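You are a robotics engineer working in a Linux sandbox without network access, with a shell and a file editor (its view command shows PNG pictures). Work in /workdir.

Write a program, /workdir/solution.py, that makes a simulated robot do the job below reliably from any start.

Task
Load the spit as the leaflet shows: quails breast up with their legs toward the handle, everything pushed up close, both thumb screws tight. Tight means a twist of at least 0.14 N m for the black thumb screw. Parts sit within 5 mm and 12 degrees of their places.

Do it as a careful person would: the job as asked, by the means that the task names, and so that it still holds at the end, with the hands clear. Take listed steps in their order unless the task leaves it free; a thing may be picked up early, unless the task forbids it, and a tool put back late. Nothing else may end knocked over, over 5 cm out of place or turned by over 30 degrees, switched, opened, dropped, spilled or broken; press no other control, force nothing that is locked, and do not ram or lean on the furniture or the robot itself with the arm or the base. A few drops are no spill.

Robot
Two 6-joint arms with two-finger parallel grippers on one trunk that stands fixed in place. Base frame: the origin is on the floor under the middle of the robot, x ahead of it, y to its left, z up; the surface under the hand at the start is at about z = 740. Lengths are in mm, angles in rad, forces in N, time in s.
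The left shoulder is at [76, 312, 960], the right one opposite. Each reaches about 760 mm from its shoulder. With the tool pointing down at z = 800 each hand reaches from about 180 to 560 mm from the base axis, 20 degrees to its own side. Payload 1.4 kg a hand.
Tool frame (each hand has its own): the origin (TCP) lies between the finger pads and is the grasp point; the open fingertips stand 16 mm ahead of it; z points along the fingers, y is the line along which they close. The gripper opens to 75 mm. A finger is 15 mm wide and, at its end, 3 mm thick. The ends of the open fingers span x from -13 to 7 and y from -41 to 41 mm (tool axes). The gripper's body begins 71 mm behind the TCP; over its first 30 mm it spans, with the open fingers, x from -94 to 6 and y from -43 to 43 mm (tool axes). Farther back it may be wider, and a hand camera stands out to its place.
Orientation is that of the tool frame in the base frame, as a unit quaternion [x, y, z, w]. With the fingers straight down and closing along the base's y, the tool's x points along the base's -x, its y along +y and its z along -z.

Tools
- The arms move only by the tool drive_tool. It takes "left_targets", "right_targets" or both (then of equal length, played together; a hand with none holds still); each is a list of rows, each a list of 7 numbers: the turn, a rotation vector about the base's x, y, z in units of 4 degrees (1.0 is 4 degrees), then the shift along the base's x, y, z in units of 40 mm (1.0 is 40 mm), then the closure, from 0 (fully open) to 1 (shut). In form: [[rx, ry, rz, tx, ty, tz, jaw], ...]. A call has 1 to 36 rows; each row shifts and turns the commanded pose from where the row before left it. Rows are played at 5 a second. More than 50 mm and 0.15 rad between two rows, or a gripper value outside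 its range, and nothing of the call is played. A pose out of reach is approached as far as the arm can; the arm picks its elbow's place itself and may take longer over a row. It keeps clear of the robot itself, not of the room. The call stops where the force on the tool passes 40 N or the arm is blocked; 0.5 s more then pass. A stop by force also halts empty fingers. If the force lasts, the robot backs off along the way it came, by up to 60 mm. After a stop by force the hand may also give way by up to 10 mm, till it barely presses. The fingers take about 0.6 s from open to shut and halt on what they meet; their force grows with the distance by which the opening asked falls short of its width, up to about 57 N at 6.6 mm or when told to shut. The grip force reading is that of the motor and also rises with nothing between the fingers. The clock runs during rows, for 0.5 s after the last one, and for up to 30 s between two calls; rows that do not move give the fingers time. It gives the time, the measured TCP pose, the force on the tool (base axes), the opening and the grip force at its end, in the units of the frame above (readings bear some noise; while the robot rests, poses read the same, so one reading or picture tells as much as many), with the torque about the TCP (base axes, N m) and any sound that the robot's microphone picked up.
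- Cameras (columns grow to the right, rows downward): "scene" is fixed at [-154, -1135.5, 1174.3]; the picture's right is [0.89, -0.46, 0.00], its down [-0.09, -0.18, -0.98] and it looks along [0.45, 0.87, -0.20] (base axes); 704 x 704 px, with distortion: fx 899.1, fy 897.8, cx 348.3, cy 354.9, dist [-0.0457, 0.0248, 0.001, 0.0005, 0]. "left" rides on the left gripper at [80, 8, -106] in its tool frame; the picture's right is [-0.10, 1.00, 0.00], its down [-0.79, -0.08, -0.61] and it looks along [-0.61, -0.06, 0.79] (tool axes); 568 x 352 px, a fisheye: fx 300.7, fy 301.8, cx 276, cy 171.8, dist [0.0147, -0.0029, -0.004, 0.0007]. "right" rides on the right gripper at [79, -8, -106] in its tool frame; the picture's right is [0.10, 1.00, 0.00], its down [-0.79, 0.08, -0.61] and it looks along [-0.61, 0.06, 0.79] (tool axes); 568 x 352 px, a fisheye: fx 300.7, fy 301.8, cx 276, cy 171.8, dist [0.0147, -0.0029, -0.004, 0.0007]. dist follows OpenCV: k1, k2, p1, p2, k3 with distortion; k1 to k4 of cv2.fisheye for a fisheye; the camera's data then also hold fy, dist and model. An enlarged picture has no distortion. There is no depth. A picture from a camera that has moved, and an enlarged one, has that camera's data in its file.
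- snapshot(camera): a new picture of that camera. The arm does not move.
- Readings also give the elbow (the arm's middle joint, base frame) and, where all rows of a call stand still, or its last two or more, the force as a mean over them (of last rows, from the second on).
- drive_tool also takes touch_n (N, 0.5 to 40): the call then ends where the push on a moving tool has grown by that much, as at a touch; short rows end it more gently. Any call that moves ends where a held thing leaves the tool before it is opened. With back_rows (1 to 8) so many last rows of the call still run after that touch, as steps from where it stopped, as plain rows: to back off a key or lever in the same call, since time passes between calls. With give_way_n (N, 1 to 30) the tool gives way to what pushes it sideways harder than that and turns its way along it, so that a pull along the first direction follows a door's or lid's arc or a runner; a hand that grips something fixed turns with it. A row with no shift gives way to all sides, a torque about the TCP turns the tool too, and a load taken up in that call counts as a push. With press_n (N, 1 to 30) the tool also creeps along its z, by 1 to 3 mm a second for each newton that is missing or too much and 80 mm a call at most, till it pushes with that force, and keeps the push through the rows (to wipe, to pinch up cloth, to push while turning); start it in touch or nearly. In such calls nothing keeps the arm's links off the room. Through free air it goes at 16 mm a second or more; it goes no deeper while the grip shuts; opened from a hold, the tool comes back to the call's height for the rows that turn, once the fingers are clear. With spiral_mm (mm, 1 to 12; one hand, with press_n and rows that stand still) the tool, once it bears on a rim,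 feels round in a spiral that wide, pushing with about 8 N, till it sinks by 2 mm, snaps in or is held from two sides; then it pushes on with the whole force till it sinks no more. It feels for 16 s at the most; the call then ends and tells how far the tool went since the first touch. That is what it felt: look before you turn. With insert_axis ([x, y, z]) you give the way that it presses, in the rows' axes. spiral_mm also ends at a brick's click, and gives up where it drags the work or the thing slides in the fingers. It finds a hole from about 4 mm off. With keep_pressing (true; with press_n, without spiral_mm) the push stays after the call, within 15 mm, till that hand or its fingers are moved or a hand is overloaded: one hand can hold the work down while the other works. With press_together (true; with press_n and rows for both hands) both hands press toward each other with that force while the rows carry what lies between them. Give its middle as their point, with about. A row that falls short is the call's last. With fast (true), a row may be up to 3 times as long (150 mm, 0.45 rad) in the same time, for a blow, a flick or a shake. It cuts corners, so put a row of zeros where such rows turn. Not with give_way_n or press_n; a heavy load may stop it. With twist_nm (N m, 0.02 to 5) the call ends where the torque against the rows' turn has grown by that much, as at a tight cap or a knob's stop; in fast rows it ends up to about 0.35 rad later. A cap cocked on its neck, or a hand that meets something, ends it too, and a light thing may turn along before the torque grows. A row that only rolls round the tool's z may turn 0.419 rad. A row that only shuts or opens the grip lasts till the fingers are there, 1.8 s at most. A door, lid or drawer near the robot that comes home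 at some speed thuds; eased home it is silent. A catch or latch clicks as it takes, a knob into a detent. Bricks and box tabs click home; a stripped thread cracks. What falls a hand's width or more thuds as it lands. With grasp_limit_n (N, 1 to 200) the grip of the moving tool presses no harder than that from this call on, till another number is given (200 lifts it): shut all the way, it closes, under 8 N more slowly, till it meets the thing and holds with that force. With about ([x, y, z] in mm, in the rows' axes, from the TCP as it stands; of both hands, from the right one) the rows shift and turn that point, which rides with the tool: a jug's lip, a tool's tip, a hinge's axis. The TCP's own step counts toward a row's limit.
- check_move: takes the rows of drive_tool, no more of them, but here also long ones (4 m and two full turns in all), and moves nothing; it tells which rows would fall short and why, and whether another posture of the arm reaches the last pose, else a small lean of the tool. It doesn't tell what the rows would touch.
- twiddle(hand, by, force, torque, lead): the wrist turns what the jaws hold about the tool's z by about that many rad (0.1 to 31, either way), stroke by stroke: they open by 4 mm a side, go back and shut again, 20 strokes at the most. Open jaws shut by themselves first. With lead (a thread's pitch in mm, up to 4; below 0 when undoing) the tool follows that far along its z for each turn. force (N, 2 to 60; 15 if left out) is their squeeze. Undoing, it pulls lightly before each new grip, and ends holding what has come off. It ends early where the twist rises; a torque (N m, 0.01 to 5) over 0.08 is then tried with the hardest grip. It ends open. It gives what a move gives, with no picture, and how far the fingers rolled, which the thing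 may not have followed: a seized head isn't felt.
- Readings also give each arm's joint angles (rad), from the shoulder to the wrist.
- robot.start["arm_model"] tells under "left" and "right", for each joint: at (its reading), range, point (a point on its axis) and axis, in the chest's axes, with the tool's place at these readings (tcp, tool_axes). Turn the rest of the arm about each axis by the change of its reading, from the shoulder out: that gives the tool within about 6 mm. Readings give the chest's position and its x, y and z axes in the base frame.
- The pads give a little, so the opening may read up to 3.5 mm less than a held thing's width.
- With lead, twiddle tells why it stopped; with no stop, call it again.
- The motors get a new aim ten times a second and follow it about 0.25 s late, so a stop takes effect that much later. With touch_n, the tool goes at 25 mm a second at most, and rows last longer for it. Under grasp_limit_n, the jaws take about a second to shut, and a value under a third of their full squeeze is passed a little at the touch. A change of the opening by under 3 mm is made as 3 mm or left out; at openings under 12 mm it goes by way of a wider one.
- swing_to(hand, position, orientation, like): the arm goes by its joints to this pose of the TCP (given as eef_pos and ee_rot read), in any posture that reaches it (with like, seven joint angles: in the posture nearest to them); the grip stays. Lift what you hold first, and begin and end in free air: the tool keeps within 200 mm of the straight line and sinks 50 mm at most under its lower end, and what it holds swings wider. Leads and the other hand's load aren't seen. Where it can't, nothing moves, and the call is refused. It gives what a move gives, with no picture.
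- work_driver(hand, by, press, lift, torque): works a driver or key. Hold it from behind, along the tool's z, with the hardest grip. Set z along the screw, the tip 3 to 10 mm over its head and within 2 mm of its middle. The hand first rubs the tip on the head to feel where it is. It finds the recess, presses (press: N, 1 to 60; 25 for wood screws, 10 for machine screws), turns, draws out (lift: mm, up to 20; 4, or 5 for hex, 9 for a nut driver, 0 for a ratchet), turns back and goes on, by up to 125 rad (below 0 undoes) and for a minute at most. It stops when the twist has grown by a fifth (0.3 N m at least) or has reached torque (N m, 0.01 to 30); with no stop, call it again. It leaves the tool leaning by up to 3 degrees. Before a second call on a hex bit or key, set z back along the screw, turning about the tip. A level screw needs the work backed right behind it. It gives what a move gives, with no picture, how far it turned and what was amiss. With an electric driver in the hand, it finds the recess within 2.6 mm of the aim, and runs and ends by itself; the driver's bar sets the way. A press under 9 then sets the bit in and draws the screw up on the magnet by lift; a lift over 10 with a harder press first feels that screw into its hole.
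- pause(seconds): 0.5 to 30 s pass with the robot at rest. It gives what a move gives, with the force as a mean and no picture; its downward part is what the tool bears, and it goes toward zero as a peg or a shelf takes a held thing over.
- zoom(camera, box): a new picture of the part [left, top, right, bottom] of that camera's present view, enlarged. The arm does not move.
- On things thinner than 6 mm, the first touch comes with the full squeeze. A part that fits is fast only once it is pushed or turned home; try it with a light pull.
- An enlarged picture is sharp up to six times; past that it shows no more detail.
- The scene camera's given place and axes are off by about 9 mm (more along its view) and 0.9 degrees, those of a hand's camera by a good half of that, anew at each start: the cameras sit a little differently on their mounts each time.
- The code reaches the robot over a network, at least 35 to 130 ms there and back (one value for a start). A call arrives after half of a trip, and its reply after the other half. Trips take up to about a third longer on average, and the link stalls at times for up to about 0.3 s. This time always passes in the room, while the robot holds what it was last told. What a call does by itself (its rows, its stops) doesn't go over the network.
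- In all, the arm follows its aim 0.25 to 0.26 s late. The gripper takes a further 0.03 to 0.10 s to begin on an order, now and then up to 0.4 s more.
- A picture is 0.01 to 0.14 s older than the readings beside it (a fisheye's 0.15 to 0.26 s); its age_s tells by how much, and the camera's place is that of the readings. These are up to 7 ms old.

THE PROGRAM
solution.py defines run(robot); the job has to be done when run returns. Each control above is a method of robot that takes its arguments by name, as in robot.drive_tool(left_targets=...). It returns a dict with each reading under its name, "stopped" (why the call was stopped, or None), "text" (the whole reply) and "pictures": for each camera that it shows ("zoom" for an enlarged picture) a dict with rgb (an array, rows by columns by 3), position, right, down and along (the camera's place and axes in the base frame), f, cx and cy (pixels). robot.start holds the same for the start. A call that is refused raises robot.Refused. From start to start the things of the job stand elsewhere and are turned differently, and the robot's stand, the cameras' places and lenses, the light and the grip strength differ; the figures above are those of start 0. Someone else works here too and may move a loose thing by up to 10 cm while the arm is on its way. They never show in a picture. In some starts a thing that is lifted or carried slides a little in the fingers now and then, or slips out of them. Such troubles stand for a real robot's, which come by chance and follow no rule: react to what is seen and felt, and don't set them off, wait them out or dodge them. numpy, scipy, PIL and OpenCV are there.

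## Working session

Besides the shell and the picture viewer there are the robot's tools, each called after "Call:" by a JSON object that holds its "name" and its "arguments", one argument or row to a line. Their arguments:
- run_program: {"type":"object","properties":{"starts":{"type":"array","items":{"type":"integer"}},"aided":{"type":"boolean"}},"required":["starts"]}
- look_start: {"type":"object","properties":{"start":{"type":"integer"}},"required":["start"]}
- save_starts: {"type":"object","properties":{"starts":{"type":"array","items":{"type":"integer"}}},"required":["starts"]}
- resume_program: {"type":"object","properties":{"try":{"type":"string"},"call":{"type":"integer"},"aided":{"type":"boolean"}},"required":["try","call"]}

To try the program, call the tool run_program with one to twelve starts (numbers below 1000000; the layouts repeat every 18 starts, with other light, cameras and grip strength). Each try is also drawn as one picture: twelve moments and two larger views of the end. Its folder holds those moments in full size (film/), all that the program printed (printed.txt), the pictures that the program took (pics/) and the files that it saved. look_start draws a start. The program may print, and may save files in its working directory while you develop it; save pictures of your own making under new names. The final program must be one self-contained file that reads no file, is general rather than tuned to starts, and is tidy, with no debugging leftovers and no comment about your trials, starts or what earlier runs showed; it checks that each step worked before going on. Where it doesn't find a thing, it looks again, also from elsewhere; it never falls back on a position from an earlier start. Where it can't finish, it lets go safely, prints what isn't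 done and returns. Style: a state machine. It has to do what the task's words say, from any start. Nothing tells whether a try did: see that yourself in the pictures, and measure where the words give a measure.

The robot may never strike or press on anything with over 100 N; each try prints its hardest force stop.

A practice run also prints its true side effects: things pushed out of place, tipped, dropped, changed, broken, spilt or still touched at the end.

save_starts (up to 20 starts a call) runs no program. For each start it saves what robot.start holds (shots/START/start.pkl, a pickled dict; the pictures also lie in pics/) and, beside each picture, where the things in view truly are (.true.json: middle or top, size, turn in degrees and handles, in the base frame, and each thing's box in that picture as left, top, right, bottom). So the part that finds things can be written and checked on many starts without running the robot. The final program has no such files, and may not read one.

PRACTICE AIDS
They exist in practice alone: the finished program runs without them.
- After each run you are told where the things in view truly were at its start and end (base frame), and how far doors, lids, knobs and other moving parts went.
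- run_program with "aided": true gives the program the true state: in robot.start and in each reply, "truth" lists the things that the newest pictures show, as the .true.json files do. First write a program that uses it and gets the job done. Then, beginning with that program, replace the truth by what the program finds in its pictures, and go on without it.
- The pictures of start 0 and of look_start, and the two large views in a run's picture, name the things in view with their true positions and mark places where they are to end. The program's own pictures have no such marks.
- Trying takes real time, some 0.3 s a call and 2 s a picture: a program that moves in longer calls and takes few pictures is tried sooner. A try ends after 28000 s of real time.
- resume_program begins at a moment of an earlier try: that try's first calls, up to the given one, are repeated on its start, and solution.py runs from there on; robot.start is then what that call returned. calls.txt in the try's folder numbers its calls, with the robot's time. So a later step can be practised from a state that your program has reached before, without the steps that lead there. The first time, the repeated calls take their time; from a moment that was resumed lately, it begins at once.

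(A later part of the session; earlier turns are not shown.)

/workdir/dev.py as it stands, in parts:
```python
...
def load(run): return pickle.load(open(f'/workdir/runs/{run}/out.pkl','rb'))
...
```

```bash
cd /workdir && grep -v "fit_at_spot\|take_stock" runs/048_start17/log.txt | cut -c1-200 | head -120; ls runs/048_start17 | sed -n 30,140p | tr '\n' ' '; cat src/g_parts.py
```

```text
   0 STATE survey bearing
  91 STATE find_parts bearing
  91   identify 7 [426.0 -200.0] 1 0.68 quail [421.2 -193.6 767.5] x[9.5 -56.5 -0.2] z[0.6 -0.1 57.3] TRUE [426, -194, 771] y-80 t0
  91   identify 7 [434.0 -322.0] 1 0.69 quail [433.2 -319.2 767.4] x[0.7 -57.3 0.2] z[0.6 0.2 57.3] TRUE [438, -319, 771] y-89 t0
  91   identify 7 [448.0 -440.0] 1 0.61 quail [447.2 -444.7 766.6] x[8.6 -56.7 0.3] z[-0.4 0.3 57.3] TRUE [452, -444, 771] y-81 t0
  91   identify 7 [636.0 -130.0] 1 0.76 handle [629.6 -146.1 752.0] x[-10.3 56.4 -0.7] z[0.4 0.8 57.3] TRUE [634, -146, 753] y101 t0
  91   identify 7 [504.0 252.0] 1 0.57 bearing [504.7 253.0 755.7] x[-50.6 -26.8 -0.2] z[-0.5 0.6 57.3] TRUE [509, 253, 755] y-152 t0
  91   identify 7 [414.0 368.0] 1 0.64 screw [412.7 366.3 755.1] x[16.0 55.0 -0.8] z[0.2 0.8 57.3] TRUE [421, 379, 753] y164 t90
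  91   identify 7 [390.0 -124.0] 1 0.51 screw [376.8 -122.4 740.9] x[8.9 -56.6 -2.3] z[0.4 -2.3 57.3] TRUE [404, 270, 769] y130 t0
  91   identify 7 [622.0 284.0] 1 0.57 screw [626.5 281.2 737.4] x[-7.4 -56.7 3.6] z[0.5 3.5 57.2] TRUE [404, 270, 769] y130 t0
  91   identify 7 [568.0 322.0] 2 0.59 end fork [570.6 322.8 751.0] x[55.7 13.6 -0.6] z[0.5 0.6 57.3] TRUE [592, 327, 756] y14 t0
  91   identify 7 [422.0 68.0] 2 0.65 double fork [424.0 58.3 753.4] x[49.6 28.6 0.0] z[-0.1 0.1 57.3] TRUE [428, 58, 751] y31 t0
  91   identify 7 [598.0 2.0] 2 0.57 end fork [601.6 -3.0 750.2] x[41.8 -39.1 0.2] z[-0.3 0.1 57.3] TRUE [619, -15, 756] y-43 t0
  91   identify 7 [656.0 90.0] 2 0.44 double fork [668.4 78.5 749.4] x[-57.2 4.0 0.6] z[0.7 0.5 57.3] TRUE [673, 79, 751] y180 t0
  91   identify 7 [666.0 70.0] 2 0.46 double fork [668.1 79.1 749.4] x[-57.3 -0.1 -0.1] z[-0.1 0.0 57.3] TRUE [673, 79, 751] y180 t0
  91   identify 7 [744.0 -14.0] 2 0.62 double fork [764.3 -4.7 747.7] x[5.5 57.0 0.3] z[4.0 -0.7 57.2] TRUE [673, 79, 751] y180 t0
  91   identify 7 [744.0 22.0] 2 0.44 double fork [757.9 21.3 753.5] x[-4.6 -57.1 -0.4] z[6.1 -0.9 57.0] TRUE [673, 79, 751] y180 t0
 101   identify 3 [424.0 58.3] 2 0.66 double fork [424.3 58.3 753.9] x[49.2 29.4 -0.7] z[1.2 -0.7 57.3] TRUE [428, 58, 751] y31 t0
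 111   identify 3 [764.3 -4.7] 2 0.00 double fork [774.7 -7.6 746.6] x[5.6 57.0 -0.3] z[-0.1 0.3 57.3] TRUE [673, 79, 751] y180 t0
 120   identify 3 [376.8 -122.4] 2 0.24 end fork [377.8 -134.5 748.6] x[7.0 -56.9 0.4] z[-0.6 0.3 57.3] TRUE [619, -15, 756] y-43 t0
 130   identify 3 [570.6 322.8] 2 0.26 end fork [548.0 283.7 756.3] x[57.3 -0.3 0.7] z[-0.7 -0.3 57.3] TRUE [687, 359, 756] y15 t0
 140   identify 3 [601.6 -3.0] 2 0.63 end fork [602.9 -3.3 749.6] x[41.4 -39.6 0.3] z[0.2 0.6 57.3] TRUE [619, -15, 756] y-43 t0
 150   identify 3 [668.1 79.1] 2 0.66 double fork [667.0 79.3 748.8] x[-57.3 0.1 0.7] z[0.7 -0.1 57.3] TRUE [673, 79, 751] y180 t0
 160   identify 3 [757.9 21.3] 2 0.22 double fork [745.6 -10.4 757.0] x[5.5 57.0 -0.1] z[1.0 -0.0 57.3] TRUE [673, 79, 751] y180 t0
 170   identify 3 [448.0 -132.0] 2 0.22 end fork [442.2 -130.7 757.0] x[-57.1 -4.6 -0.4] z[-0.3 -0.5 57.3] TRUE [619, -15, 756] y-43 t0
 179   identify 3 [738.0 -40.0] 2 0.20 double fork [746.6 -39.0 753.2] x[3.5 57.2 1.5] z[-0.1 -1.5 57.3] TRUE [673, 79, 751] y180 t0
 189   identify 3 [402.0 268.0] 2 0.23 double fork [387.6 252.0 760.1] x[-6.6 56.9 0.0] z[0.1 0.0 57.3] TRUE [428, 58, 751] y31 t0
 201   identify 3 [654.0 -100.0] 2 0.13 end fork [627.8 -80.4 742.9] x[-18.9 54.1 0.2] z[-0.2 -0.3 57.3] TRUE [619, -15, 756] y-43 t0
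 211   identify 3 [750.0 46.0] 2 0.21 end fork [720.2 76.8 744.5] x[-57.3 2.0 0.3] z[0.3 0.4 57.3] TRUE [619, -15, 756] y-43 t0
 212 CHECK gauge (436s) call 212 t 380.9
 212 STATE gauge bearing
 221   gauge fit 0.46
 231   gauge fit 0.83
 231   rod [586.2 189.3 818.9] x[-0.0 -57.3 0.2] z[0.0 0.2 57.3] 445.1568982848694
 232 CHECK search (21s) call 232 t 414.1
 232 STATE search bearing
 324   identify 7 [658.0 352.0] 1 0.41 end fork [667.6 354.5 749.2] x[54.9 16.4 -0.7] z[0.7 0.0 57.3] TRUE [687, 359, 756] y15 t0
 324   identify 7 [680.0 358.0] 1 0.45 end fork [665.8 354.6 750.0] x[55.3 15.0 1.0] z[-0.9 -0.2 57.3] TRUE [687, 359, 756] y15 t0
 334   identify 3 [665.8 354.6] 2 0.54 end fork [665.5 352.1 749.2] x[55.2 15.4 0.4] z[-0.4 -0.3 57.3] TRUE [687, 359, 756] y15 t0
 335 CHECK clear (130s) call 335 t 565.8
 335 STATE clear bearing
 342   observe end fork 0.61 [603.3 -3.5 746.9] y-43.1 r[0.8 -0.2 0.6] d[0.6 0.3 -3.5] TRUE [619, -15, 756] y-43 t0
 356   slide left 8.3/13.0 r[-0.2 -0.5 -0.1] d[1.2 -1.0 0.0] 0.0
 360   dragged end fork left [592.6 -4.3 777.0] x[-0.0 57.3 -0.0] z[55.9 -0.0 -12.5] [-90.0 0.1 0.0] [513.9 -3.3 749.4]
 368   observe end fork 0.82 [515.7 -3.6 750.9] y-43.0 r[-0.9 0.4 0.2] d[1.6 1.0 1.5] TRUE [532, -16, 756] y-43 t0
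 369 CHECK clear (61s) call 369 t 650.2
 369 STATE clear bearing
 377   observe screw 0.35 [623.5 281.3 742.6] y-97.9 r[0.0 -0.3 -0.4] d[0.6 -2.9 4.2] TRUE [404, 270, 769] y130 t0
 377 TROUBLE Missing the screw is not where it was ['_run_module_as_main', '_run_code', '<module>', 'clear', 'observe']
 378 CHECK recover (11s) call 378 t 669.3
 378 STATE recover bearing
 387   observe screw 0.44 [624.3 280.8 745.7] y-88.9 r[0.5 2.7 8.5] d[1.1 -2.0 7.3] TRUE [404, 270, 769] y130 t0
 388 CHECK clear (12s) call 388 t 688.9
 388 STATE clear bearing
 394   observe screw 0.37 [624.1 281.1 746.8] y-88.2 r[0.0 -0.7 1.3] d[-0.3 -0.3 1.1] TRUE [404, 270, 769] y130 t0
 394 TROUBLE Trouble no hand gets at the screw ['_run_module_as_main', '_run_code', '<module>', 'clear', 'transfer', 'make_room']
 395 CHECK recover (17s) call 395 t 708.1
 395 STATE recover bearing
 404   observe screw 0.35 [624.5 277.9 740.7] y-91.4 r[0.3 0.6 -8.0] d[-9.7 1.1 -5.0] TRUE [404, 270, 769] y130 t0
 404 TROUBLE Missing the screw is not where it was ['_run_module_as_main', '_run_code', '<module>', 'recover', 'observe']
 419   identify 3 [606.0 292.0] 1 0.44 screw [623.3 281.0 744.1] x[-5.4 -57.0 2.2] z[0.2 2.2 57.3] TRUE [404, 270, 769] y130 t0
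 419   identify 5 [556.0 210.0] 1 0.50 screw [546.7 200.1 738.1] x[51.4 -16.7 -18.9] z[17.7 -6.7 54.1] TRUE [404, 270, 769] y130 t0
 428   identify 3 [546.7 200.1] 1 0.34 screw [548.4 197.9 744.4] x[2.8 54.6 -17.2] z[0.8 17.2 54.7] TRUE [404, 270, 769] y130 t0
 437   identify 3 [623.3 281.0] 1 0.31 screw [623.4 279.6 743.6] x[1.2 -57.0 5.9] z[-0.2 5.8 57.0] TRUE [404, 270, 769] y130 t0
 446   identify 3 [548.0 292.0] 1 0.41 screw [545.4 275.4 761.5] x[57.0 -0.5 -5.8] z[5.8 -0.2 57.0] TRUE [404, 270, 769] y130 t0
 455   identify 3 [584.0 292.0] 1 0.43 screw [599.1 282.1 738.8] x[-0.3 -57.2 3.5] z[0.0 3.5 57.2] TRUE [404, 270, 769] y130 t0
 464   identify 3 [772.0 224.0] 1 0.00 screw [789.0 218.8 764.8] x[19.4 -51.7 -15.4] z[5.4 -14.5 55.2] TRUE [404, 270, 769] y130 t0
 473   identify 3 [768.0 180.0] 1 0.00 screw [784.8 164.3 765.9] x[56.9 6.3 -0.8] z[0.8 0.1 57.3] TRUE [404, 270, 769] y130 t0
 474 CHECK search (111s) call 474 t 848.5
 474 STATE search bearing
 567   identify 7 [626.0 282.0] 1 0.46 screw [624.3 277.6 743.7] x[57.2 -2.8 0.3] z[-0.3 0.0 57.3] TRUE [404, 270, 769] y130 t0
 567   identify 7 [460.0 -120.0] 1 0.48 screw [456.4 -120.4 740.3] x[0.6 -54.1 -18.9] z[-1.0 -18.9 54.1] TRUE [404, 270, 769] y130 t0
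 567   identify 7 [658.0 -106.0] 1 0.45 screw [638.0 -104.0 745.0] x[51.3 18.1 -18.1] z[16.9 6.4 54.4] TRUE [404, 270, 769] y130 t0
 567   identify 7 [420.0 -128.0] 1 0.51 screw [424.5 -125.8 748.2] x[4.8 -53.7 -19.3] z[0.0 -19.4 53.9] TRUE [404, 270, 769] y130 t0
 578   identify 3 [456.4 -120.4] 1 0.26 screw [450.6 -126.0 750.5] x[0.1 -57.3 0.9] z[0.1 0.9 57.3] TRUE [404, 270, 769] y130 t0
 588   identify 3 [624.3 277.6] 1 0.30 screw [624.5 277.7 742.5] x[0.1 -57.3 0.2] z[-0.0 0.2 57.3] TRUE [404, 270, 769] y130 t0
 598   identify 3 [424.5 -125.8] 1 0.00 screw [413.4 -143.8 768.8] x[6.2 -53.8 -18.7] z[0.9 -18.7 54.2] TRUE [404, 270, 769] y130 t0
 608   identify 3 [594.0 296.0] 1 0.32 screw [591.5 277.2 746.1] x[36.8 -43.9 -0.0] z[0.0 -0.0 57.3] TRUE [404, 270, 769] y130 t0
 618   identify 3 [638.0 -104.0] 1 0.00 screw [622.1 -106.1 751.7] x[4.3 -57.1 -0.7] z[0.1 -0.7 57.3] TRUE [404, 270, 769] y130 t0
 618 TROUBLE Missing not found: screw ['_run_module_as_main', '_run_code', '<module>', 'search']
 619 CHECK recover (230s) call 619 t 1096.4
 619 STATE recover bearing
 619 CHECK search (0s) call 619 t 1096.4
 619 STATE search bearing
 711   identify 7 [626.0 282.0] 1 0.53 screw [624.7 281.9 739.7] x[-5.1 -57.1 0.3] z[0.0 0.3 57.3] TRUE [404, 270, 769] y130 t0
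 711   identify 7 [532.0 234.0] 1 0.42 screw [544.4 247.3 746.8] x[-52.2 1.5 -23.5] z[-23.5 1.2 52.3] TRUE [404, 270, 769] y130 t0
 711   identify 7 [450.0 -128.0] 1 0.41 screw [461.1 -124.9 741.5] x[-48.7 -30.0 -2.6] z[-2.2 -1.4 57.2] TRUE [404, 270, 769] y130 t0
 711   identify 7 [656.0 -106.0] 1 0.44 screw [636.1 -102.9 746.9] x[52.2 14.1 -19.0] z[18.3 4.9 54.1] TRUE [404, 270, 769] y130 t0
 711   identify 7 [428.0 -128.0] 1 0.45 screw [428.4 -128.0 754.9] x[4.1 -53.5 -20.2] z[0.0 -20.3 53.6] TRUE [404, 270, 769] y130 t0
 711   identify 7 [460.0 -148.0] 1 0.43 screw [457.3 -132.9 743.7] x[-52.6 -11.1 -19.8] z[-19.1 -5.1 53.8] TRUE [404, 270, 769] y130 t0
 711   identify 7 [462.0 -170.0] 1 0.45 screw [468.0 -177.8 746.3] x[-53.0 -5.3 -21.1] z[-20.8 -3.3 53.3] TRUE [404, 270, 769] y130 t0
 722   identify 3 [624.7 281.9] 1 0.29 screw [627.3 285.8 750.5] x[-55.6 0.7 -13.8] z[-13.8 0.8 55.6] TRUE [404, 270, 769] y130 t0
 731   identify 3 [544.4 247.3] 1 0.39 screw [529.5 253.2 741.4] x[57.0 -0.2 5.7] z[-5.7 -0.1 57.0] TRUE [404, 270, 769] y130 t0
 741   identify 3 [460.0 -118.0] 1 0.24 screw [459.6 -123.5 745.2] x[10.6 -56.3 -2.6] z[0.5 -2.6 57.2] TRUE [404, 270, 769] y130 t0
 751   identify 3 [428.4 -128.0] 1 0.35 screw [424.2 -129.6 755.8] x[8.9 -56.6 2.1] z[-0.5 2.0 57.3] TRUE [404, 270, 769] y130 t0
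 760   identify 3 [468.0 -177.8] 1 0.25 screw [467.4 -185.7 747.3] x[-57.1 -3.0 3.8] z[3.8 0.2 57.2] TRUE [404, 270, 769] y130 t0
 760 TROUBLE Missing not found: screw ['_run_module_as_main', '_run_code', '<module>', 'search']
 761 CHECK recover (230s) call 761 t 1324.2
 761 STATE recover bearing
 761 CHECK search (0s) call 761 t 1324.2
 761 STATE search bearing
 853   identify 7 [626.0 282.0] 1 0.52 screw [624.4 282.1 739.2] x[-2.6 -57.1 3.5] z[-0.0 3.5 57.2] TRUE [404, 270, 769] y130 t0
 853   identify 7 [532.0 232.0] 1 0.41 screw [544.2 242.7 746.1] x[-52.2 1.0 -23.5] z[-23.5 2.3 52.2] TRUE [404, 270, 769] y130 t0
 853   identify 7 [656.0 -106.0] 1 0.47 screw [635.3 -103.7 748.0] x[52.8 12.0 -18.7] z[18.3 3.9 54.2] TRUE [404, 270, 769] y130 t0
 853   identify 7 [430.0 -132.0] 1 0.42 screw [421.2 -127.5 754.0] x[5.7 -52.4 -22.4] z[1.3 -22.3 52.7] TRUE [404, 270, 769] y130 t0
 863   identify 3 [624.4 282.1] 1 0.35 screw [625.1 271.6 760.7] x[-56.0 0.0 -12.0] z[-12.0 -0.7 56.0] TRUE [404, 270, 769] y130 t0
 872   identify 3 [544.2 242.7] 1 0.33 screw [533.9 242.9 738.6] x[-54.4 3.4 -17.5] z[-17.5 0.9 54.6] TRUE [404, 270, 769] y130 t0
 882   identify 3 [635.3 -103.7] 1 0.00 screw [633.5 -113.8 746.3] x[-53.0 -7.7 -20.4] z[-20.3 -2.3 53.6] TRUE [404, 270, 769] y130 t0
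 891   identify 3 [421.2 -127.5] 1 0.35 screw [437.9 -125.1 742.2] x[9.3 -56.5 -1.2] z[0.2 -1.2 57.3] TRUE [404, 270, 769] y130 t0
 900   identify 3 [650.0 -82.0] 1 0.33 screw [647.1 -109.9 751.6] x[-52.0 -10.5 -21.8] z[-21.1 -5.6 53.0] TRUE [404, 270, 769] y130 t0
 900 TROUBLE Missing not found: screw ['_run_module_as_main', '_run_code', '<module>', 'search']
 901 CHECK recover (227s) call 901 t 1555.2
 901 STATE recover bearing
 901 CHECK search (0s) call 901 t 1555.2
 901 STATE search bearing
 993   identify 7 [626.0 282.0] 1 0.44 screw [621.4 277.6 742.0] x[54.9 -1.5 -16.5] z[16.5 0.9 54.9] TRUE [404, 270, 769] y130 t0
 993   identify 7 [404.0 -130.0] 1 0.54 screw [420.0 -122.6 739.0] x[6.8 -53.2 -20.1] z[2.0 -20.0 53.7] TRUE [404, 270, 769] y130 t0
 993   identify 7 [462.0 -168.0] 1 0.44 screw [467.4 -168.2 745.6] x[-53.2 -6.0 -20.4] z[-20.4 -1.0 53.5] TRUE [404, 270, 769] y130 t0
1005   identify 3 [420.0 -122.6] 1 0.28 screw [424.8 -134.4 759.5] x[15.0 -52.3 -17.9] z[4.6 -17.3 54.4] TRUE [404, 270, 769] y130 t0
1015   identify 3 [621.4 277.6] 1 0.33 screw [624.2 279.7 742.9] x[3.7 -57.1 3.1] z[-0.2 3.1 57.2] TRUE [404, 270, 769] y130 t0
f0231_gauge.jpg f0334_fit_at_spot.jpg f0334_fit_at_spot_do.pkl f0334_fit_at_spot_en.pkl f0342_observe.jpg f0342_observe_en.pkl f0368_observe.jpg f0368_observe_en.pkl f0377_fit_at_spot.jpg f0377_fit_at_spot_sc.pkl f0377_observe.jpg f0377_observe_sc.pkl f0387_fit_at_spot.jpg f0387_fit_at_spot_sc.pkl f0387_observe.jpg f0387_observe_sc.pkl f0394_fit_at_spot.jpg f0394_fit_at_spot_sc.pkl f0394_observe.jpg f0394_observe_sc.pkl f0404_fit_at_spot_sc.pkl f0404_observe.jpg f0404_observe_sc.pkl f0419_fit_at_spot.jpg f0419_fit_at_spot_sc.pkl f0428_fit_at_spot_sc.pkl f0437_fit_at_spot_sc.pkl f0446_fit_at_spot.jpg f0446_fit_at_spot_sc.pkl f0455_fit_at_spot.jpg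 f0455_fit_at_spot_sc.pkl f0464_fit_at_spot.jpg f0464_fit_at_spot_sc.pkl f0473_fit_at_spot_sc.pkl f0578_fit_at_spot_sc.pkl f0588_fit_at_spot_sc.pkl f0598_fit_at_spot_sc.pkl f0608_fit_at_spot_sc.pkl f0618_fit_at_spot.jpg f0618_fit_at_spot_sc.pkl f0722_fit_at_spot_sc.pkl f0731_fit_at_spot_sc.pkl f0741_fit_at_spot_sc.pkl f0751_fit_at_spot_sc.pkl f0760_fit_at_spot_sc.pkl f0863_fit_at_spot_sc.pkl f0872_fit_at_spot_sc.pkl f0882_fit_at_spot.jpg f0882_fit_at_spot_sc.pkl f0891_fit_at_spot_sc.pkl f0900_fit_at_spot_sc.pkl f1005_fit_at_spot_sc.pkl f1015_fit_at_spot_sc.pkl f1025_fit_at_spot_sc.pkl f1034_fit_at_spot_sc.pkl f1043_fit_at_spot_sc.pkl f1146_fit_at_spot_sc.pkl f1156_fit_at_spot.jpg f1156_fit_at_spot_sc.pkl f1167_fit_at_spot_sc.pkl f1177_fit_at_spot_sc.pkl f1186_fit_at_spot_sc.pkl f1290_fit_at_spot_sc.pkl f1300_fit_at_spot.jpg f1300_fit_at_spot_sc.pkl f1309_fit_at_spot_sc.pkl f1318_fit_at_spot_sc.pkl f1328_fit_at_spot_sc.pkl f1431_fit_at_spot_sc.pkl f1440_fit_at_spot.jpg f1440_fit_at_spot_sc.pkl f1447_fit_at_spot.jpg f1447_fit_at_spot_sc.pkl f1447_observe.jpg f1447_observe_sc.pkl f1453_observe.jpg f1453_observe_be.pkl f1457_take.jpg f1457_take_be.pkl f1483_observe.jpg f1483_observe_be.pkl f1492_fit_at_spot_sc.pkl f1492_observe.jpg f1492_observe_sc.pkl f1502_fit_at_spot_sc.pkl f1502_observe.jpg f1502_observe_sc.pkl f1517_fit_at_spot.jpg f1517_fit_at_spot_sc.pkl f1526_fit_at_spot_sc.pkl f1535_fit_at_spot_sc.pkl f1544_fit_at_spot_sc.pkl f1553_fit_at_spot_sc.pkl f1562_fit_at_spot_sc.pkl f1667_fit_at_spot_sc.pkl f1677_fit_at_spot_sc.pkl f1686_fit_at_spot.jpg f1686_fit_at_spot_sc.pkl f1695_fit_at_spot_sc.pkl f1704_fit_at_spot.jpg f1704_fit_at_spot_sc.pkl f1807_fit_at_spot_sc.pkl f1817_fit_at_spot.jpg f1817_fit_at_spot_sc.pkl f1827_fit_at_spot_sc.pkl f1836_fit_at_spot_sc.pkl f1845_fit_at_spot_sc.pkl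 f1949_fit_at_spot_sc.pkl f1959_fit_at_spot_sc.pkl f1969_fit_at_spot_sc.pkl f1979_fit_at_spot_sc.pkl 

# ---------------------------------------------------------------------------
# The parts and the ways to hold them
# ---------------------------------------------------------------------------
Grip = collections.namedtuple("Grip", "T width cost spare give", defaults=(18.0, 0.0))
Grip.__doc__ = """T: the tool's pose in the part's frame; spare: how much wider than the part the fingers open;
give: how much narrower the part gets as the fingers turn it square to them."""
Hold = collections.namedtuple("Hold", "middle axis round width cost")
Hold.__doc__ = """A place to grip: the fingers close along the axis, or across it where the place is round."""
Kind = collections.namedtuple("Kind", "shape rests half squeeze sure alike holds mounts")
Kind.__doc__ = """rests: its poses on a table, the usual one first; half: half its length on the rod; sure: the share
of its edges that tells it is there; alike: turns that leave it the same; mounts: grips for putting it on the spit."""
UNTURNED, HALF_TURN = np.eye(4), pose(turn(np.pi * EZ))
QUARTER_ROLLS = [pose(turn(k * np.pi / 2 * EX)) for k in range(4)]
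SCREW_REACH, BOSS_TOP, APPROACH = 34.0, 21.0, 30.0


def grip(closing, approach, depth, width, cost=0.0, through=(0, 0, 0)):
    """The fingertips end depth mm past the point through."""
    R = axes_from(closing, approach)
    return Grip(pose(R, through + (depth - 16) * R[:, 2]), width, cost)


def corner_grips(width, tines=True):
    """The fingers close along the rod, above it and on the robot's side of it, clear of the rod and the tines."""
    found = []
    for tilt in (0.3, 0.42, 0.54, 0.66, 0.76, 0.9, 1.05):
        approach = np.array([0, np.sin(tilt), -np.cos(tilt)])
        depth = max(5.2 * (np.sin(tilt) + np.cos(tilt)) + 0.5, tines * (10.5 * np.sin(tilt) + 2.3))
        found.append(grip(-EX, approach, -depth, width, abs(tilt - 0.5), 2 * np.cross(-EX, approach)))
    return found


def side_grips(width, depth, rolls, through, spare=18.0):
    """The fingers close across the rod; way -1 has the camera on the stand's side."""
    return [grip(turn(roll * EX) @ EY * -way, turn(roll * EX) @ turn(lean * EY) @ -EZ, depth, width,
                 min(roll, 0.8) + abs(lean) + 0.1 * way, through)._replace(spare=spare)
            for way in (1, -1) for roll in rolls for lean in (0.0, 0.3, -0.3, 0.6)]


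def fingertips(name):
    """Shut fingers that push on the back of a part with their tips."""
    options = []
    for option in corner_grips(0, name != "bearing"):
        T = backed(shifted(option.T, (kind_of(name).half + 3.2) * EX), -9 if name == "handle" else 0)
        options.append(option._replace(T=turned(T, -0.22 * T[:3, 0], apply(T, (0, 0, 16))), spare=0))
    return options


def knob_grip(tilt):
    """In the screw's frame: the fingers hold the knob and lean by tilt from the screw's axis."""
    return grip(-EY, np.cos(tilt) * EX - np.sin(tilt) * EZ, 5, 24.5, 0.5 * tilt)


def standing(knob, azimuth):
    """Pose of an upright screw whose knob grips point toward the azimuth."""
    back = -np.array([np.cos(azimuth), np.sin(azimuth), 0.0])
    return pose(np.c_[-EZ, np.cross(back, -EZ), back], knob)


def fork_holds(length, tine_places):
    """Across a fork's block, along it at its middle or at a corner, and on a tine."""
    return ([Hold((0, 0, 0), EY, False, 28, 0), Hold((0, 0, 0), EX, False, length, 0.2)] +
            [Hold((0, y, z), EX, False, length, 0.6) for y in (-9, 9) for z in (-7.5, 7.5)] +
            [Hold((x, y, 0), EX, True, 3, 2.5) for x in tine_places for y in (-10.5, 10.5)])


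def resting(height, vector=(0, 0, 0)):
    return pose(turn(vector), height * EZ)


@functools.cache
def kind_of(name):
    middle, flips, square_turn = (0, 0, 0), (UNTURNED, HALF_TURN), np.pi / 2
    if name == "bearing":
        return Kind(BEARING, [resting(15), resting(15, np.pi / 4 * EX), resting(12, square_turn * EY)], 12, 30, 0.45,
                    [a @ b for a in QUARTER_ROLLS for b in flips],
                    [Hold(middle, EX, False, 24, 0), Hold(middle, EX, True, 30, 0.3)], corner_grips(24, False))
    if name == "end fork":
        return Kind(END_FORK, [resting(11), resting(14, square_turn * EX), resting(14, -square_turn * EX),
                               resting(11, -square_turn * EY), resting(21, np.pi * EX),
                               pose(turn(0.42 * EY) @ turn(np.pi * EX), 22 * EZ)],
                    11, 40, 0.45, [UNTURNED],
                    fork_holds(22, (26, 36)) + [Hold((0, 0, 17), EZ, True, 14, 1.0), Hold((21, 0, 0), EY, False, 24, 1.2)],
                    corner_grips(22))
    if name == "double fork":
        return Kind(DOUBLE_FORK, [resting(11), resting(14, square_turn * EX)], 7, 40, 0.45,
                    [a @ b for a in QUARTER_ROLLS[::2] for b in flips],
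                    fork_holds(14, (-32, -22, 22, 32)) + [Hold((x, 0, 0), EY, False, 24, 1.2) for x in (-19, 19)] +
                    [Hold(middle, EZ, False, 22, 0.1)],
                    corner_grips(14))
    if name == "handle":
        return Kind(HANDLE, [resting(13.3), resting(13.3, np.pi / 4 * EX)], 50, 50, 0.35, QUARTER_ROLLS,
                    [Hold((x, 0, 0), EX, True, 27, abs(x) / 35) for x in (0, -20, 20, -38, 38)],
                    side_grips(27, 7, (0.0, np.pi / 4, square_turn), (8, 0, 0)))
    if name == "quail":
        return Kind(QUAIL, [resting(21.5), resting(27, square_turn * EX), resting(27, -square_turn * EX),
                            resting(31, np.pi * EX)], 47, 16, 0.38, [UNTURNED],
                    [Hold((-6, 0, 1), EY, False, 54, 0), Hold((-6, 0, 5), EX, True, 54, 1.0)],
                    side_grips(56, 13, (0.0, 0.2, 0.35), (-4, 0, 4)) + side_grips(56, 7, (0.42,), (-4, 0, 5), 14) +
                    side_grips(56, 13, (0.55, 0.7, 0.85), (4, 0, 4)))
    return Kind(SCREW, [resting(12.3), resting(13.8, 0.35 * EY), resting(34, square_turn * EY),
                        resting(7, -square_turn * EY)], 0, 40, 0.45, [pose(turn(k * np.pi / 6 * EX)) for k in range(12)],
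                [Hold(middle, EX, True, 24.5, 0), Hold(middle, EX, False, 14, 0.8), Hold((18, 0, 0), EX, True, 11, 0.8)],
                [knob_grip(tilt) for tilt in (0.3, 0.55, 0.8, 0.95, 1.1)])


def next_rests(thing):
    """How a part is to be laid: in its usual way or, if it lies upside down, first on its side."""
    rests = kind_of(thing.name).rests
    if thing.name in ("quail", "end fork") and thing.T[2, 2] < -0.5:
        return rests[1:3]
    return rests[:2 if thing.name in ("handle", "bearing") else 1]


def is_toppled(thing):
    return all(thing.T[2, :3] @ (rest @ alike)[2, :3] < 0.9
               for rest in next_rests(thing) for alike in kind_of(thing.name).alike)


def view_size(thing):
    return 45 + (thing.shape.high - thing.shape.low).max()


def lying(name, toppled=False):
    """How far a part on the table may stray from a guess of its pose."""
    roll = {"screw": 0.01, "bearing": 0.2, "handle": 0.2}.get(name, 0.2 if toppled else 0.03)
    return roll, 0.1 if toppled or name == "screw" else 0.03, 0.1, 5, 5, 5


def locate(name, guesses, shifts, views, spread):
    """The pose of a part near one of the guesses, and the share of its edges that were found."""
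    best_of, spans = (5, (5, 5, 4, 4, 3, 3, 2.5, 2.5, 2, 2, 1.5, 1.2)) if name == "quail" else (3, (3, 2.5, 1.8, 1.2, 0.8))
    return search(kind_of(name).shape, guesses, shifts, views, spread, best_of, spans=spans,
                  view_slack=0.9 if len(views) > 1 else 0.05)


def fit_at_spot(name, spot, views, toppled):
    """Share of edges found and pose of the best fit of a part near a spot; if toppled, it may lie any way up."""
    kind, fits = kind_of(name), []
    for rests, spread in ((kind.rests[:1], lying(name)), (kind.rests[1:] * toppled, lying(name, True))):
        if rests and not any(found > kind.sure + 0.2 for _, found in fits):
            guesses = [pose(turn(yaw * EZ), spot) @ rest for rest in rests for yaw in np.arange(24) * np.pi / 12]
            fits.append(locate(name, guesses, grid([18 if name in ("screw", "bearing") else 30] * 2 + [10]), views, spread))
            fits.append(locate(name, swung(fits[-1][0], EZ, np.arange(-3, 4) * 0.05), grid([8, 8, 4]), views, spread))
    return max(fits, key=lambda result: result[1])[::-1]


def wrong_way_round(T, views):
    """Whether a handle at T would have its steel end where the views show wood."""
    redder = 0.0
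    for view in views:
        facing = 13 * unit(apply(inverse(T), view.eye) * [0, 1, 1])
        pixels = view.project(apply(T, facing + np.outer([-45, -42, -39, 37, 40, 43], EX)))
        redness = np.log(sample(view.rgb, pixels) + 25.0) @ [1, 0, -1]
        redder += (np.median(redness[:3]) - np.median(redness[3:])) * view.shows(pixels).all()
    return redder > 0.1


def settled(name, T):
    """The pose in which a part comes to rest on the table when it is let go at T."""
    kind = kind_of(name)
    rest = max((rest @ alike for rest in kind.rests for alike in kind.alike), key=lambda rest: rest[2, :3] @ T[2, :3])
    R = T[:3, :3] @ rest[:3, :3].T
    return pose(turn(np.arctan2(R[1, 0] - R[0, 1], R[0, 0] + R[1, 1]) * EZ), np.r_[T[:2, 3], TABLE]) @ rest


def swung(T, axis, angles, about=None):
    return [turned(T, angle * axis, T[:3, 3] if about is None else about) for angle in angles]


def backed(T, distance):
    return shifted(T, -distance * T[:3, 2])
```

```bash
cd /workdir && ls runs/048_start17/pics | head -5; ls runs/048_start17/pics | wc -l; grep -n "zoom" runs/048_start17/calls.txt | sed -n 20,36p; ls runs/048_start17/pics | grep -v json | grep zoom | sed -n 24,32p
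```

```text
000_left.json
000_left.png
000_right.json
000_right.png
000_scene.json
1482
157:157 273.9 s zoom
160:160 276.5 s zoom
164:164 289.6 s zoom
167:167 295.6 s zoom
170:170 299.5 s zoom
173:173 304.4 s zoom
176:176 307.7 s zoom
179:179 315.5 s zoom
183:183 326.8 s zoom
186:186 331.0 s zoom
189:189 337.9 s zoom
195:195 353.5 s zoom
198:198 357.6 s zoom
201:201 360.0 s zoom
205:205 373.4 s zoom
208:208 375.7 s zoom
211:211 378.1 s zoom
1222_zoom.png
1227_zoom.png
1230_zoom.png
1233_zoom.png
1237_zoom.png
1240_zoom.png
1243_zoom.png
1246_zoom.png
1249_zoom.png
```

```bash
cd /workdir && cat mp.py; ls runs/048_start17/pics | grep png | sort -n | sed -n 95,260p | tr '\n' ' '
```

```text
import cv2,sys,glob,os,numpy as np
def raw(run):
    folder='/workdir/runs/'+run
    pics=sorted(glob.glob(folder+'/pics/*.png'),key=lambda f:int(os.path.basename(f).split('_')[0])); pics=[f for f in pics if not os.path.basename(f).startswith('000')]
    calls=[int(l.split()[0]) for l in open(folder+'/calls.txt') if 'zoom' in l or 'snapshot' in l]; return dict(zip(calls[::-1],pics[::-1]))
if __name__=='__main__':
    ims=[]; S=int(os.environ.get('S',450))
    for a in sys.argv[1:]:
        run,*calls=a.split(':'); m=raw(run)
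        for c in calls:
            c=max(k for k in m if k<=int(c)); im=cv2.imread(m[c]); h,w=im.shape[:2]
            if w>1.2*h: im=im[:,(w-h)//2:(w+h)//2]
            t=cv2.resize(im,(S,S),interpolation=cv2.INTER_AREA); cv2.putText(t,f'{run[-3:]} {c}',(5,20),0,.6,(0,255,255),2); ims.append(t)
    n=min(len(ims),int(os.environ.get('N',4))); ims+=[ims[0]*0]*(-len(ims)%n)
    cv2.imwrite('/workdir/v/a.png',np.vstack([np.hstack(ims[i:i+n]) for i in range(0,len(ims),n)]))
308_right.png 312_left.png 314_right.png 317_left.png 319_right.png 322_left.png 324_right.png 327_left.png 329_right.png 332_left.png 334_right.png 338_left.png 340_right.png 343_left.png 345_right.png 348_left.png 350_right.png 353_left.png 355_right.png 358_left.png 360_right.png 364_left.png 366_right.png 371_zoom.png 374_zoom.png 377_zoom.png 383_zoom.png 386_zoom.png 411_zoom.png 414_zoom.png 420_zoom.png 423_zoom.png 427_zoom.png 431_zoom.png 434_zoom.png 438_zoom.png 441_zoom.png 445_zoom.png 449_zoom.png 452_zoom.png 455_left.png 458_left.png 461_left.png 464_left.png 467_left.png 471_zoom.png 474_zoom.png 477_zoom.png 480_zoom.png 483_zoom.png 486_zoom.png 489_zoom.png 492_zoom.png 495_zoom.png 499_zoom.png 502_zoom.png 505_zoom.png 508_zoom.png 511_zoom.png 514_zoom.png 517_zoom.png 521_zoom.png 524_zoom.png 531_left.png 533_right.png 536_left.png 538_right.png 541_left.png 543_right.png 546_left.png 548_right.png 551_left.png 553_right.png 557_left.png 559_right.png 562_left.png 564_right.png 567_left.png 569_right.png 572_left.png 574_right.png 577_left.png 579_right.png 582_left.png 584_right.png 587_left.png 589_right.png 592_left.png 594_right.png 597_left.png 599_right.png 603_left.png 605_right.png 608_left.png 610_right.png 613_left.png 615_right.png 618_left.png 620_right.png 626_zoom.png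 629_zoom.png 632_zoom.png 636_zoom.png 639_zoom.png 642_zoom.png 646_zoom.png 650_zoom.png 653_zoom.png 657_zoom.png 660_zoom.png 663_zoom.png 667_zoom.png 670_zoom.png 673_zoom.png 680_left.png 682_right.png 685_left.png 687_right.png 690_left.png 692_right.png 695_left.png 697_right.png 700_left.png 702_right.png 705_left.png 707_right.png 710_left.png 712_right.png 715_left.png 717_right.png 720_left.png 722_right.png 726_left.png 728_right.png 731_left.png 733_right.png 736_left.png 738_right.png 741_left.png 743_right.png 746_left.png 748_right.png 751_left.png 753_right.png 756_left.png 758_right.png 761_left.png 763_right.png 766_left.png 768_right.png 774_zoom.png 777_zoom.png 780_zoom.png 783_zoom.png 786_zoom.png 789_zoom.png 793_zoom.png 796_zoom.png 799_zoom.png 802_zoom.png 805_zoom.png 810_zoom.png 813_zoom.png 816_zoom.png 819_zoom.png 825_left.png 
```

```bash
cd /workdir && S=400 python3 mp.py 048_start17:183:186:189:377:387:394:464:446
```

```text
(no output)
```

View /workdir/v/a.png

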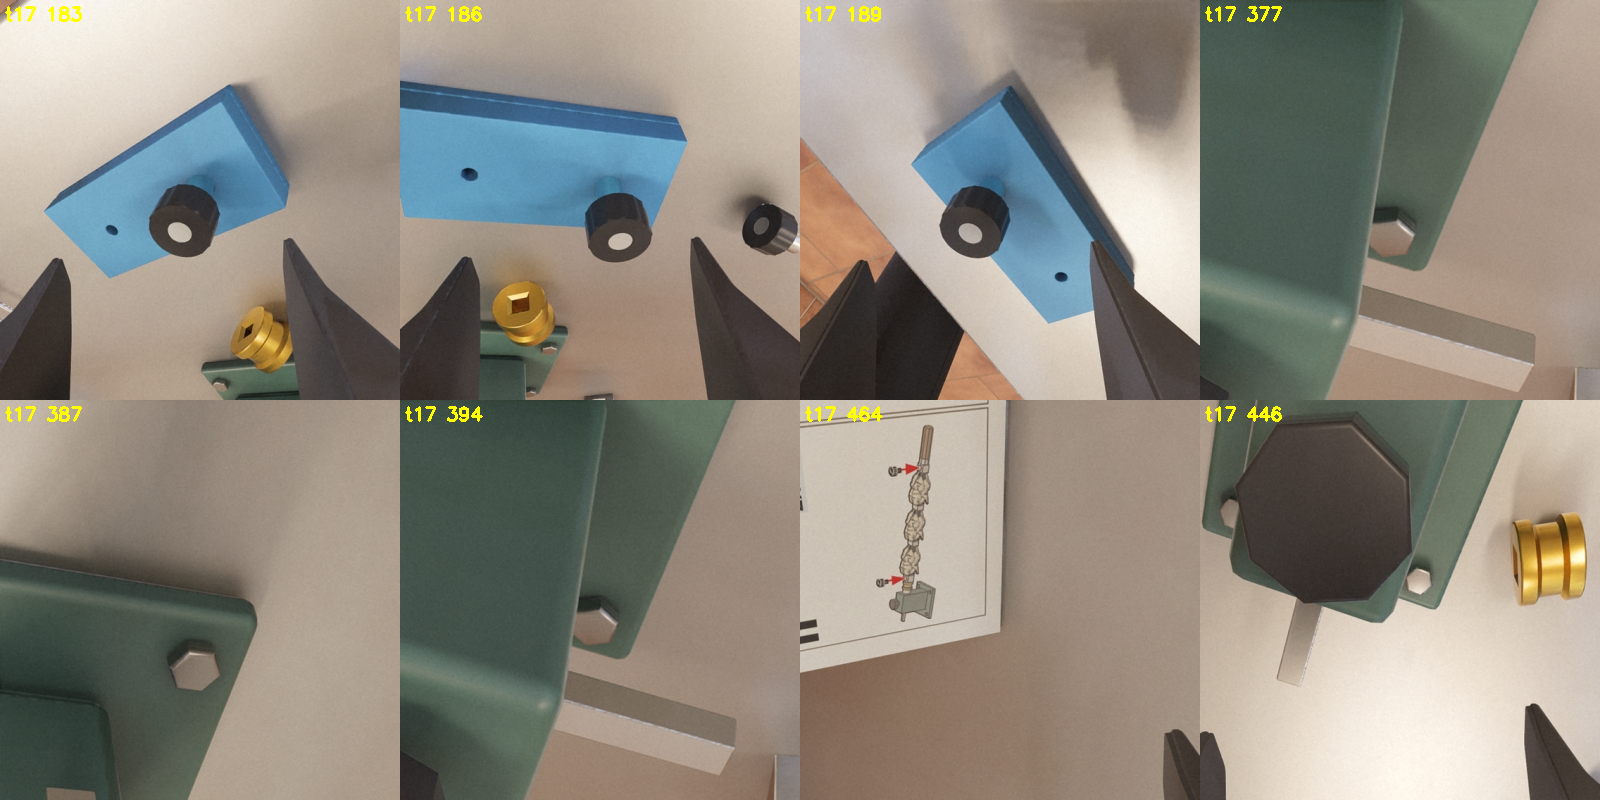

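```bash
cd /workdir && cat layouts.py; ls shots | tr '\n' ' '; python3 - <<'EOF'
import json,glob
for s in sorted(map(int,__import__('os').listdir('shots'))):
    seen={}
    for f in glob.glob(f'shots/{s}/**/*.true.json',recursive=True):
        d=json.load(open(f)); d=d if isinstance(d,list) else d.get('things',d)
        for t in d:
            if 'screw' in t['name']: seen[(t['name'],tuple(t.get('centre',t.get('middle',[]))))]=t
    print(s,[(k[0][-6:],k[1],t.get('yaw'),t.get('tilt')) for k,t in seen.items()])
EOF
```

```text
from dev import *
import json,glob
class A:
    def __init__(s,name,side): s.name=name; s.side=side; s.base=np.eye(4); s.offsets=np.zeros(6); s.held=None; s.width=75; s.shift=np.zeros(3)
    shift_at=Arm.shift_at; reach=Arm.reach; tool_at=Arm.tool_at
def truth_of(s):
    seen={}
    return pickle.load(open(f'/workdir/surveys/seen.pkl','rb'))[s]
def job0(s): return pickle.load(open('/workdir/surveys/furniture.pkl','rb'))[s]['collar']
def layout(s,off=(0,0,0)):
    job=Loader.__new__(Loader); job.arms=[A('left',1),A('right',-1)]; W=job.world=World(); job.loaded=[]; job.length=451.
    T=truth_of(s); tr=lambda n:[t for t in T if n in t['name']]
    def add(name,shape,t,yaw=0,loc=(0,0,0)):
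        th=Thing(name,shape,flat(np.array(t['centre'])+off,deg(t['yaw']+yaw))@pose(None,loc)); W.things.append(th); return th
    add('bearing',BEARING,tr('bearing')[0])
    for t in tr('end fork'): add('end fork',END_FORK,t,0,(-17.5,0,-5))
    for t in tr('double'): add('double fork',DOUBLE_FORK,t)
    for t in tr('raw quail'): add('quail',QUAIL,t,0,(0,0,-5.5))
    for t in tr('handle'): add('handle',HANDLE,t)
    for t in tr('black'):
        J=load_state(f'/workdir/surveys/job{s}.pkl'); P=np.array(t['centre'])-job0(s)+J.rod.place; m=min(J.world.named('screw'),key=lambda k:norm(k.place-P))
        R=m.T[:3,:3] if norm(m.place-P)<50 else turn(np.pi/2*EY); W.things.append(Thing('screw',SCREW,pose(R,t['centre'])@pose(None,(-13.5,0,0))))
    qs=tr('raw quail'); add('tray',TRAY,tr('tray')[0] if tr('tray') else dict(centre=np.mean([q['centre'] for q in qs],0)-[0,0,24],yaw=np.mean([q['yaw'] for q in qs])-1)); h=add('holder',HOLDER,tr('holder')[0])
    F=pickle.load(open('/workdir/surveys/furniture.pkl','rb'))[s]; c=F['collar']+[0,0,1]; W.things.append(Thing('leaflet',LEAFLET,F['leaflet'])); W.border=F['border']
    S=flat(np.array(c)+off,deg(-90)); job.rod=Thing('rod',ROD,S); W.things+=[Thing('stand',STAND,S),job.rod]
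    return job
0 1 10 11 12 13 14 15 16 17 2 3 4 5 6 7 8 9 0 [(' screw', (380.0, 168.0, 753.0), 109.0, 90), (' screw', (410.0, 574.0, 753.0), 107.0, 90), ('holder', (340.0, 415.0, 749.0), -90.0, 0)]
1 [(' screw', (276.0, 205.0, 757.0), -157.0, 104), (' screw', (255.0, -1.0, 749.0), -138.0, 70), ('holder', (312.0, 189.0, 749.0), -98.0, 0)]
2 [(' screw', (358.0, 119.0, 753.0), 114.0, 90), (' screw', (491.0, 222.0, 749.0), -22.0, 69), ('holder', (390.0, 365.0, 749.0), -90.0, 0)]
3 [(' screw', (617.0, 354.0, 753.0), -176.0, 90), (' screw', (499.0, 168.0, 753.0), 163.0, 90), ('holder', (340.0, 315.0, 749.0), -90.0, 0)]
4 [(' screw', (429.0, 183.0, 749.0), -7.0, 70), (' screw', (322.0, 373.0, 753.0), -62.0, 90), ('holder', (290.0, 465.0, 749.0), -90.0, 0)]
5 [(' screw', (651.0, 148.0, 753.0), 60.0, 90), (' screw', (322.0, 116.0, 752.0), 60.0, 90), ('holder', (340.0, 315.0, 749.0), -90.0, 0)]
6 [(' screw', (466.0, 73.0, 749.0), -4.0, 70), (' screw', (391.0, 414.0, 753.0), -47.0, 90), ('holder', (290.0, 365.0, 749.0), -90.0, 0)]
7 [(' screw', (432.0, 607.0, 753.0), -170.0, 90), (' screw', (464.0, 458.0, 753.0), 104.0, 90), ('holder', (340.0, 415.0, 749.0), -90.0, 0)]
8 [(' screw', (392.0, 358.0, 753.0), -89.0, 90), (' screw', (425.0, 310.0, 753.0), 173.0, 90), ('holder', (340.0, 415.0, 749.0), -90.0, 0)]
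9 [(' screw', (427.0, 239.0, 749.0), -107.0, 69), (' screw', (499.0, 191.0, 762.0), -64.0, 90), ('holder', (340.0, 215.0, 749.0), -90.0, 0)]
10 [(' screw', (580.0, 213.0, 753.0), 116.0, 90), (' screw', (368.0, 100.0, 749.0), -112.0, 70), ('holder', (340.0, 315.0, 749.0), -90.0, 0)]
11 [(' screw', (408.0, 179.0, 749.0), 35.0, 70), (' screw', (338.0, 79.0, 753.0), 39.0, 90), ('holder', (340.0, 365.0, 749.0), -90.0, 0)]
12 [(' screw', (430.0, 486.0, 753.0), -51.0, 90), (' screw', (470.0, 108.0, 749.0), -64.0, 69), ('holder', (440.0, 415.0, 749.0), -90.0, 0)]
13 [(' screw', (322.0, 503.0, 753.0), -58.0, 90), (' screw', (383.0, 213.0, 753.0), 180.0, 90), ('holder', (390.0, 415.0, 749.0), -90.0, 0)]
14 [(' screw', (384.0, 417.0, 753.0), -171.0, 90), (' screw', (498.0, 193.0, 753.0), 154.0, 90), ('holder', (390.0, 315.0, 749.0), -90.0, 0)]
15 [(' screw', (321.0, 362.0, 753.0), -6.0, 90), (' screw', (580.0, 185.0, 753.0), -88.0, 90), ('holder', (290.0, 415.0, 749.0), -90.0, 0)]
16 [(' screw', (516.0, 394.0, 762.0), 68.0, 90), (' screw', (419.0, 152.0, 753.0), 85.0, 90), ('holder', (340.0, 365.0, 749.0), -90.0, 0)]
17 [(' screw', (421.0, 379.0, 753.0), 164.0, 90), (' screw', (404.0, 270.0, 769.0), 130.0, 0), ('holder', (407.0, 242.0, 749.0), -83.0, 0)]
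```

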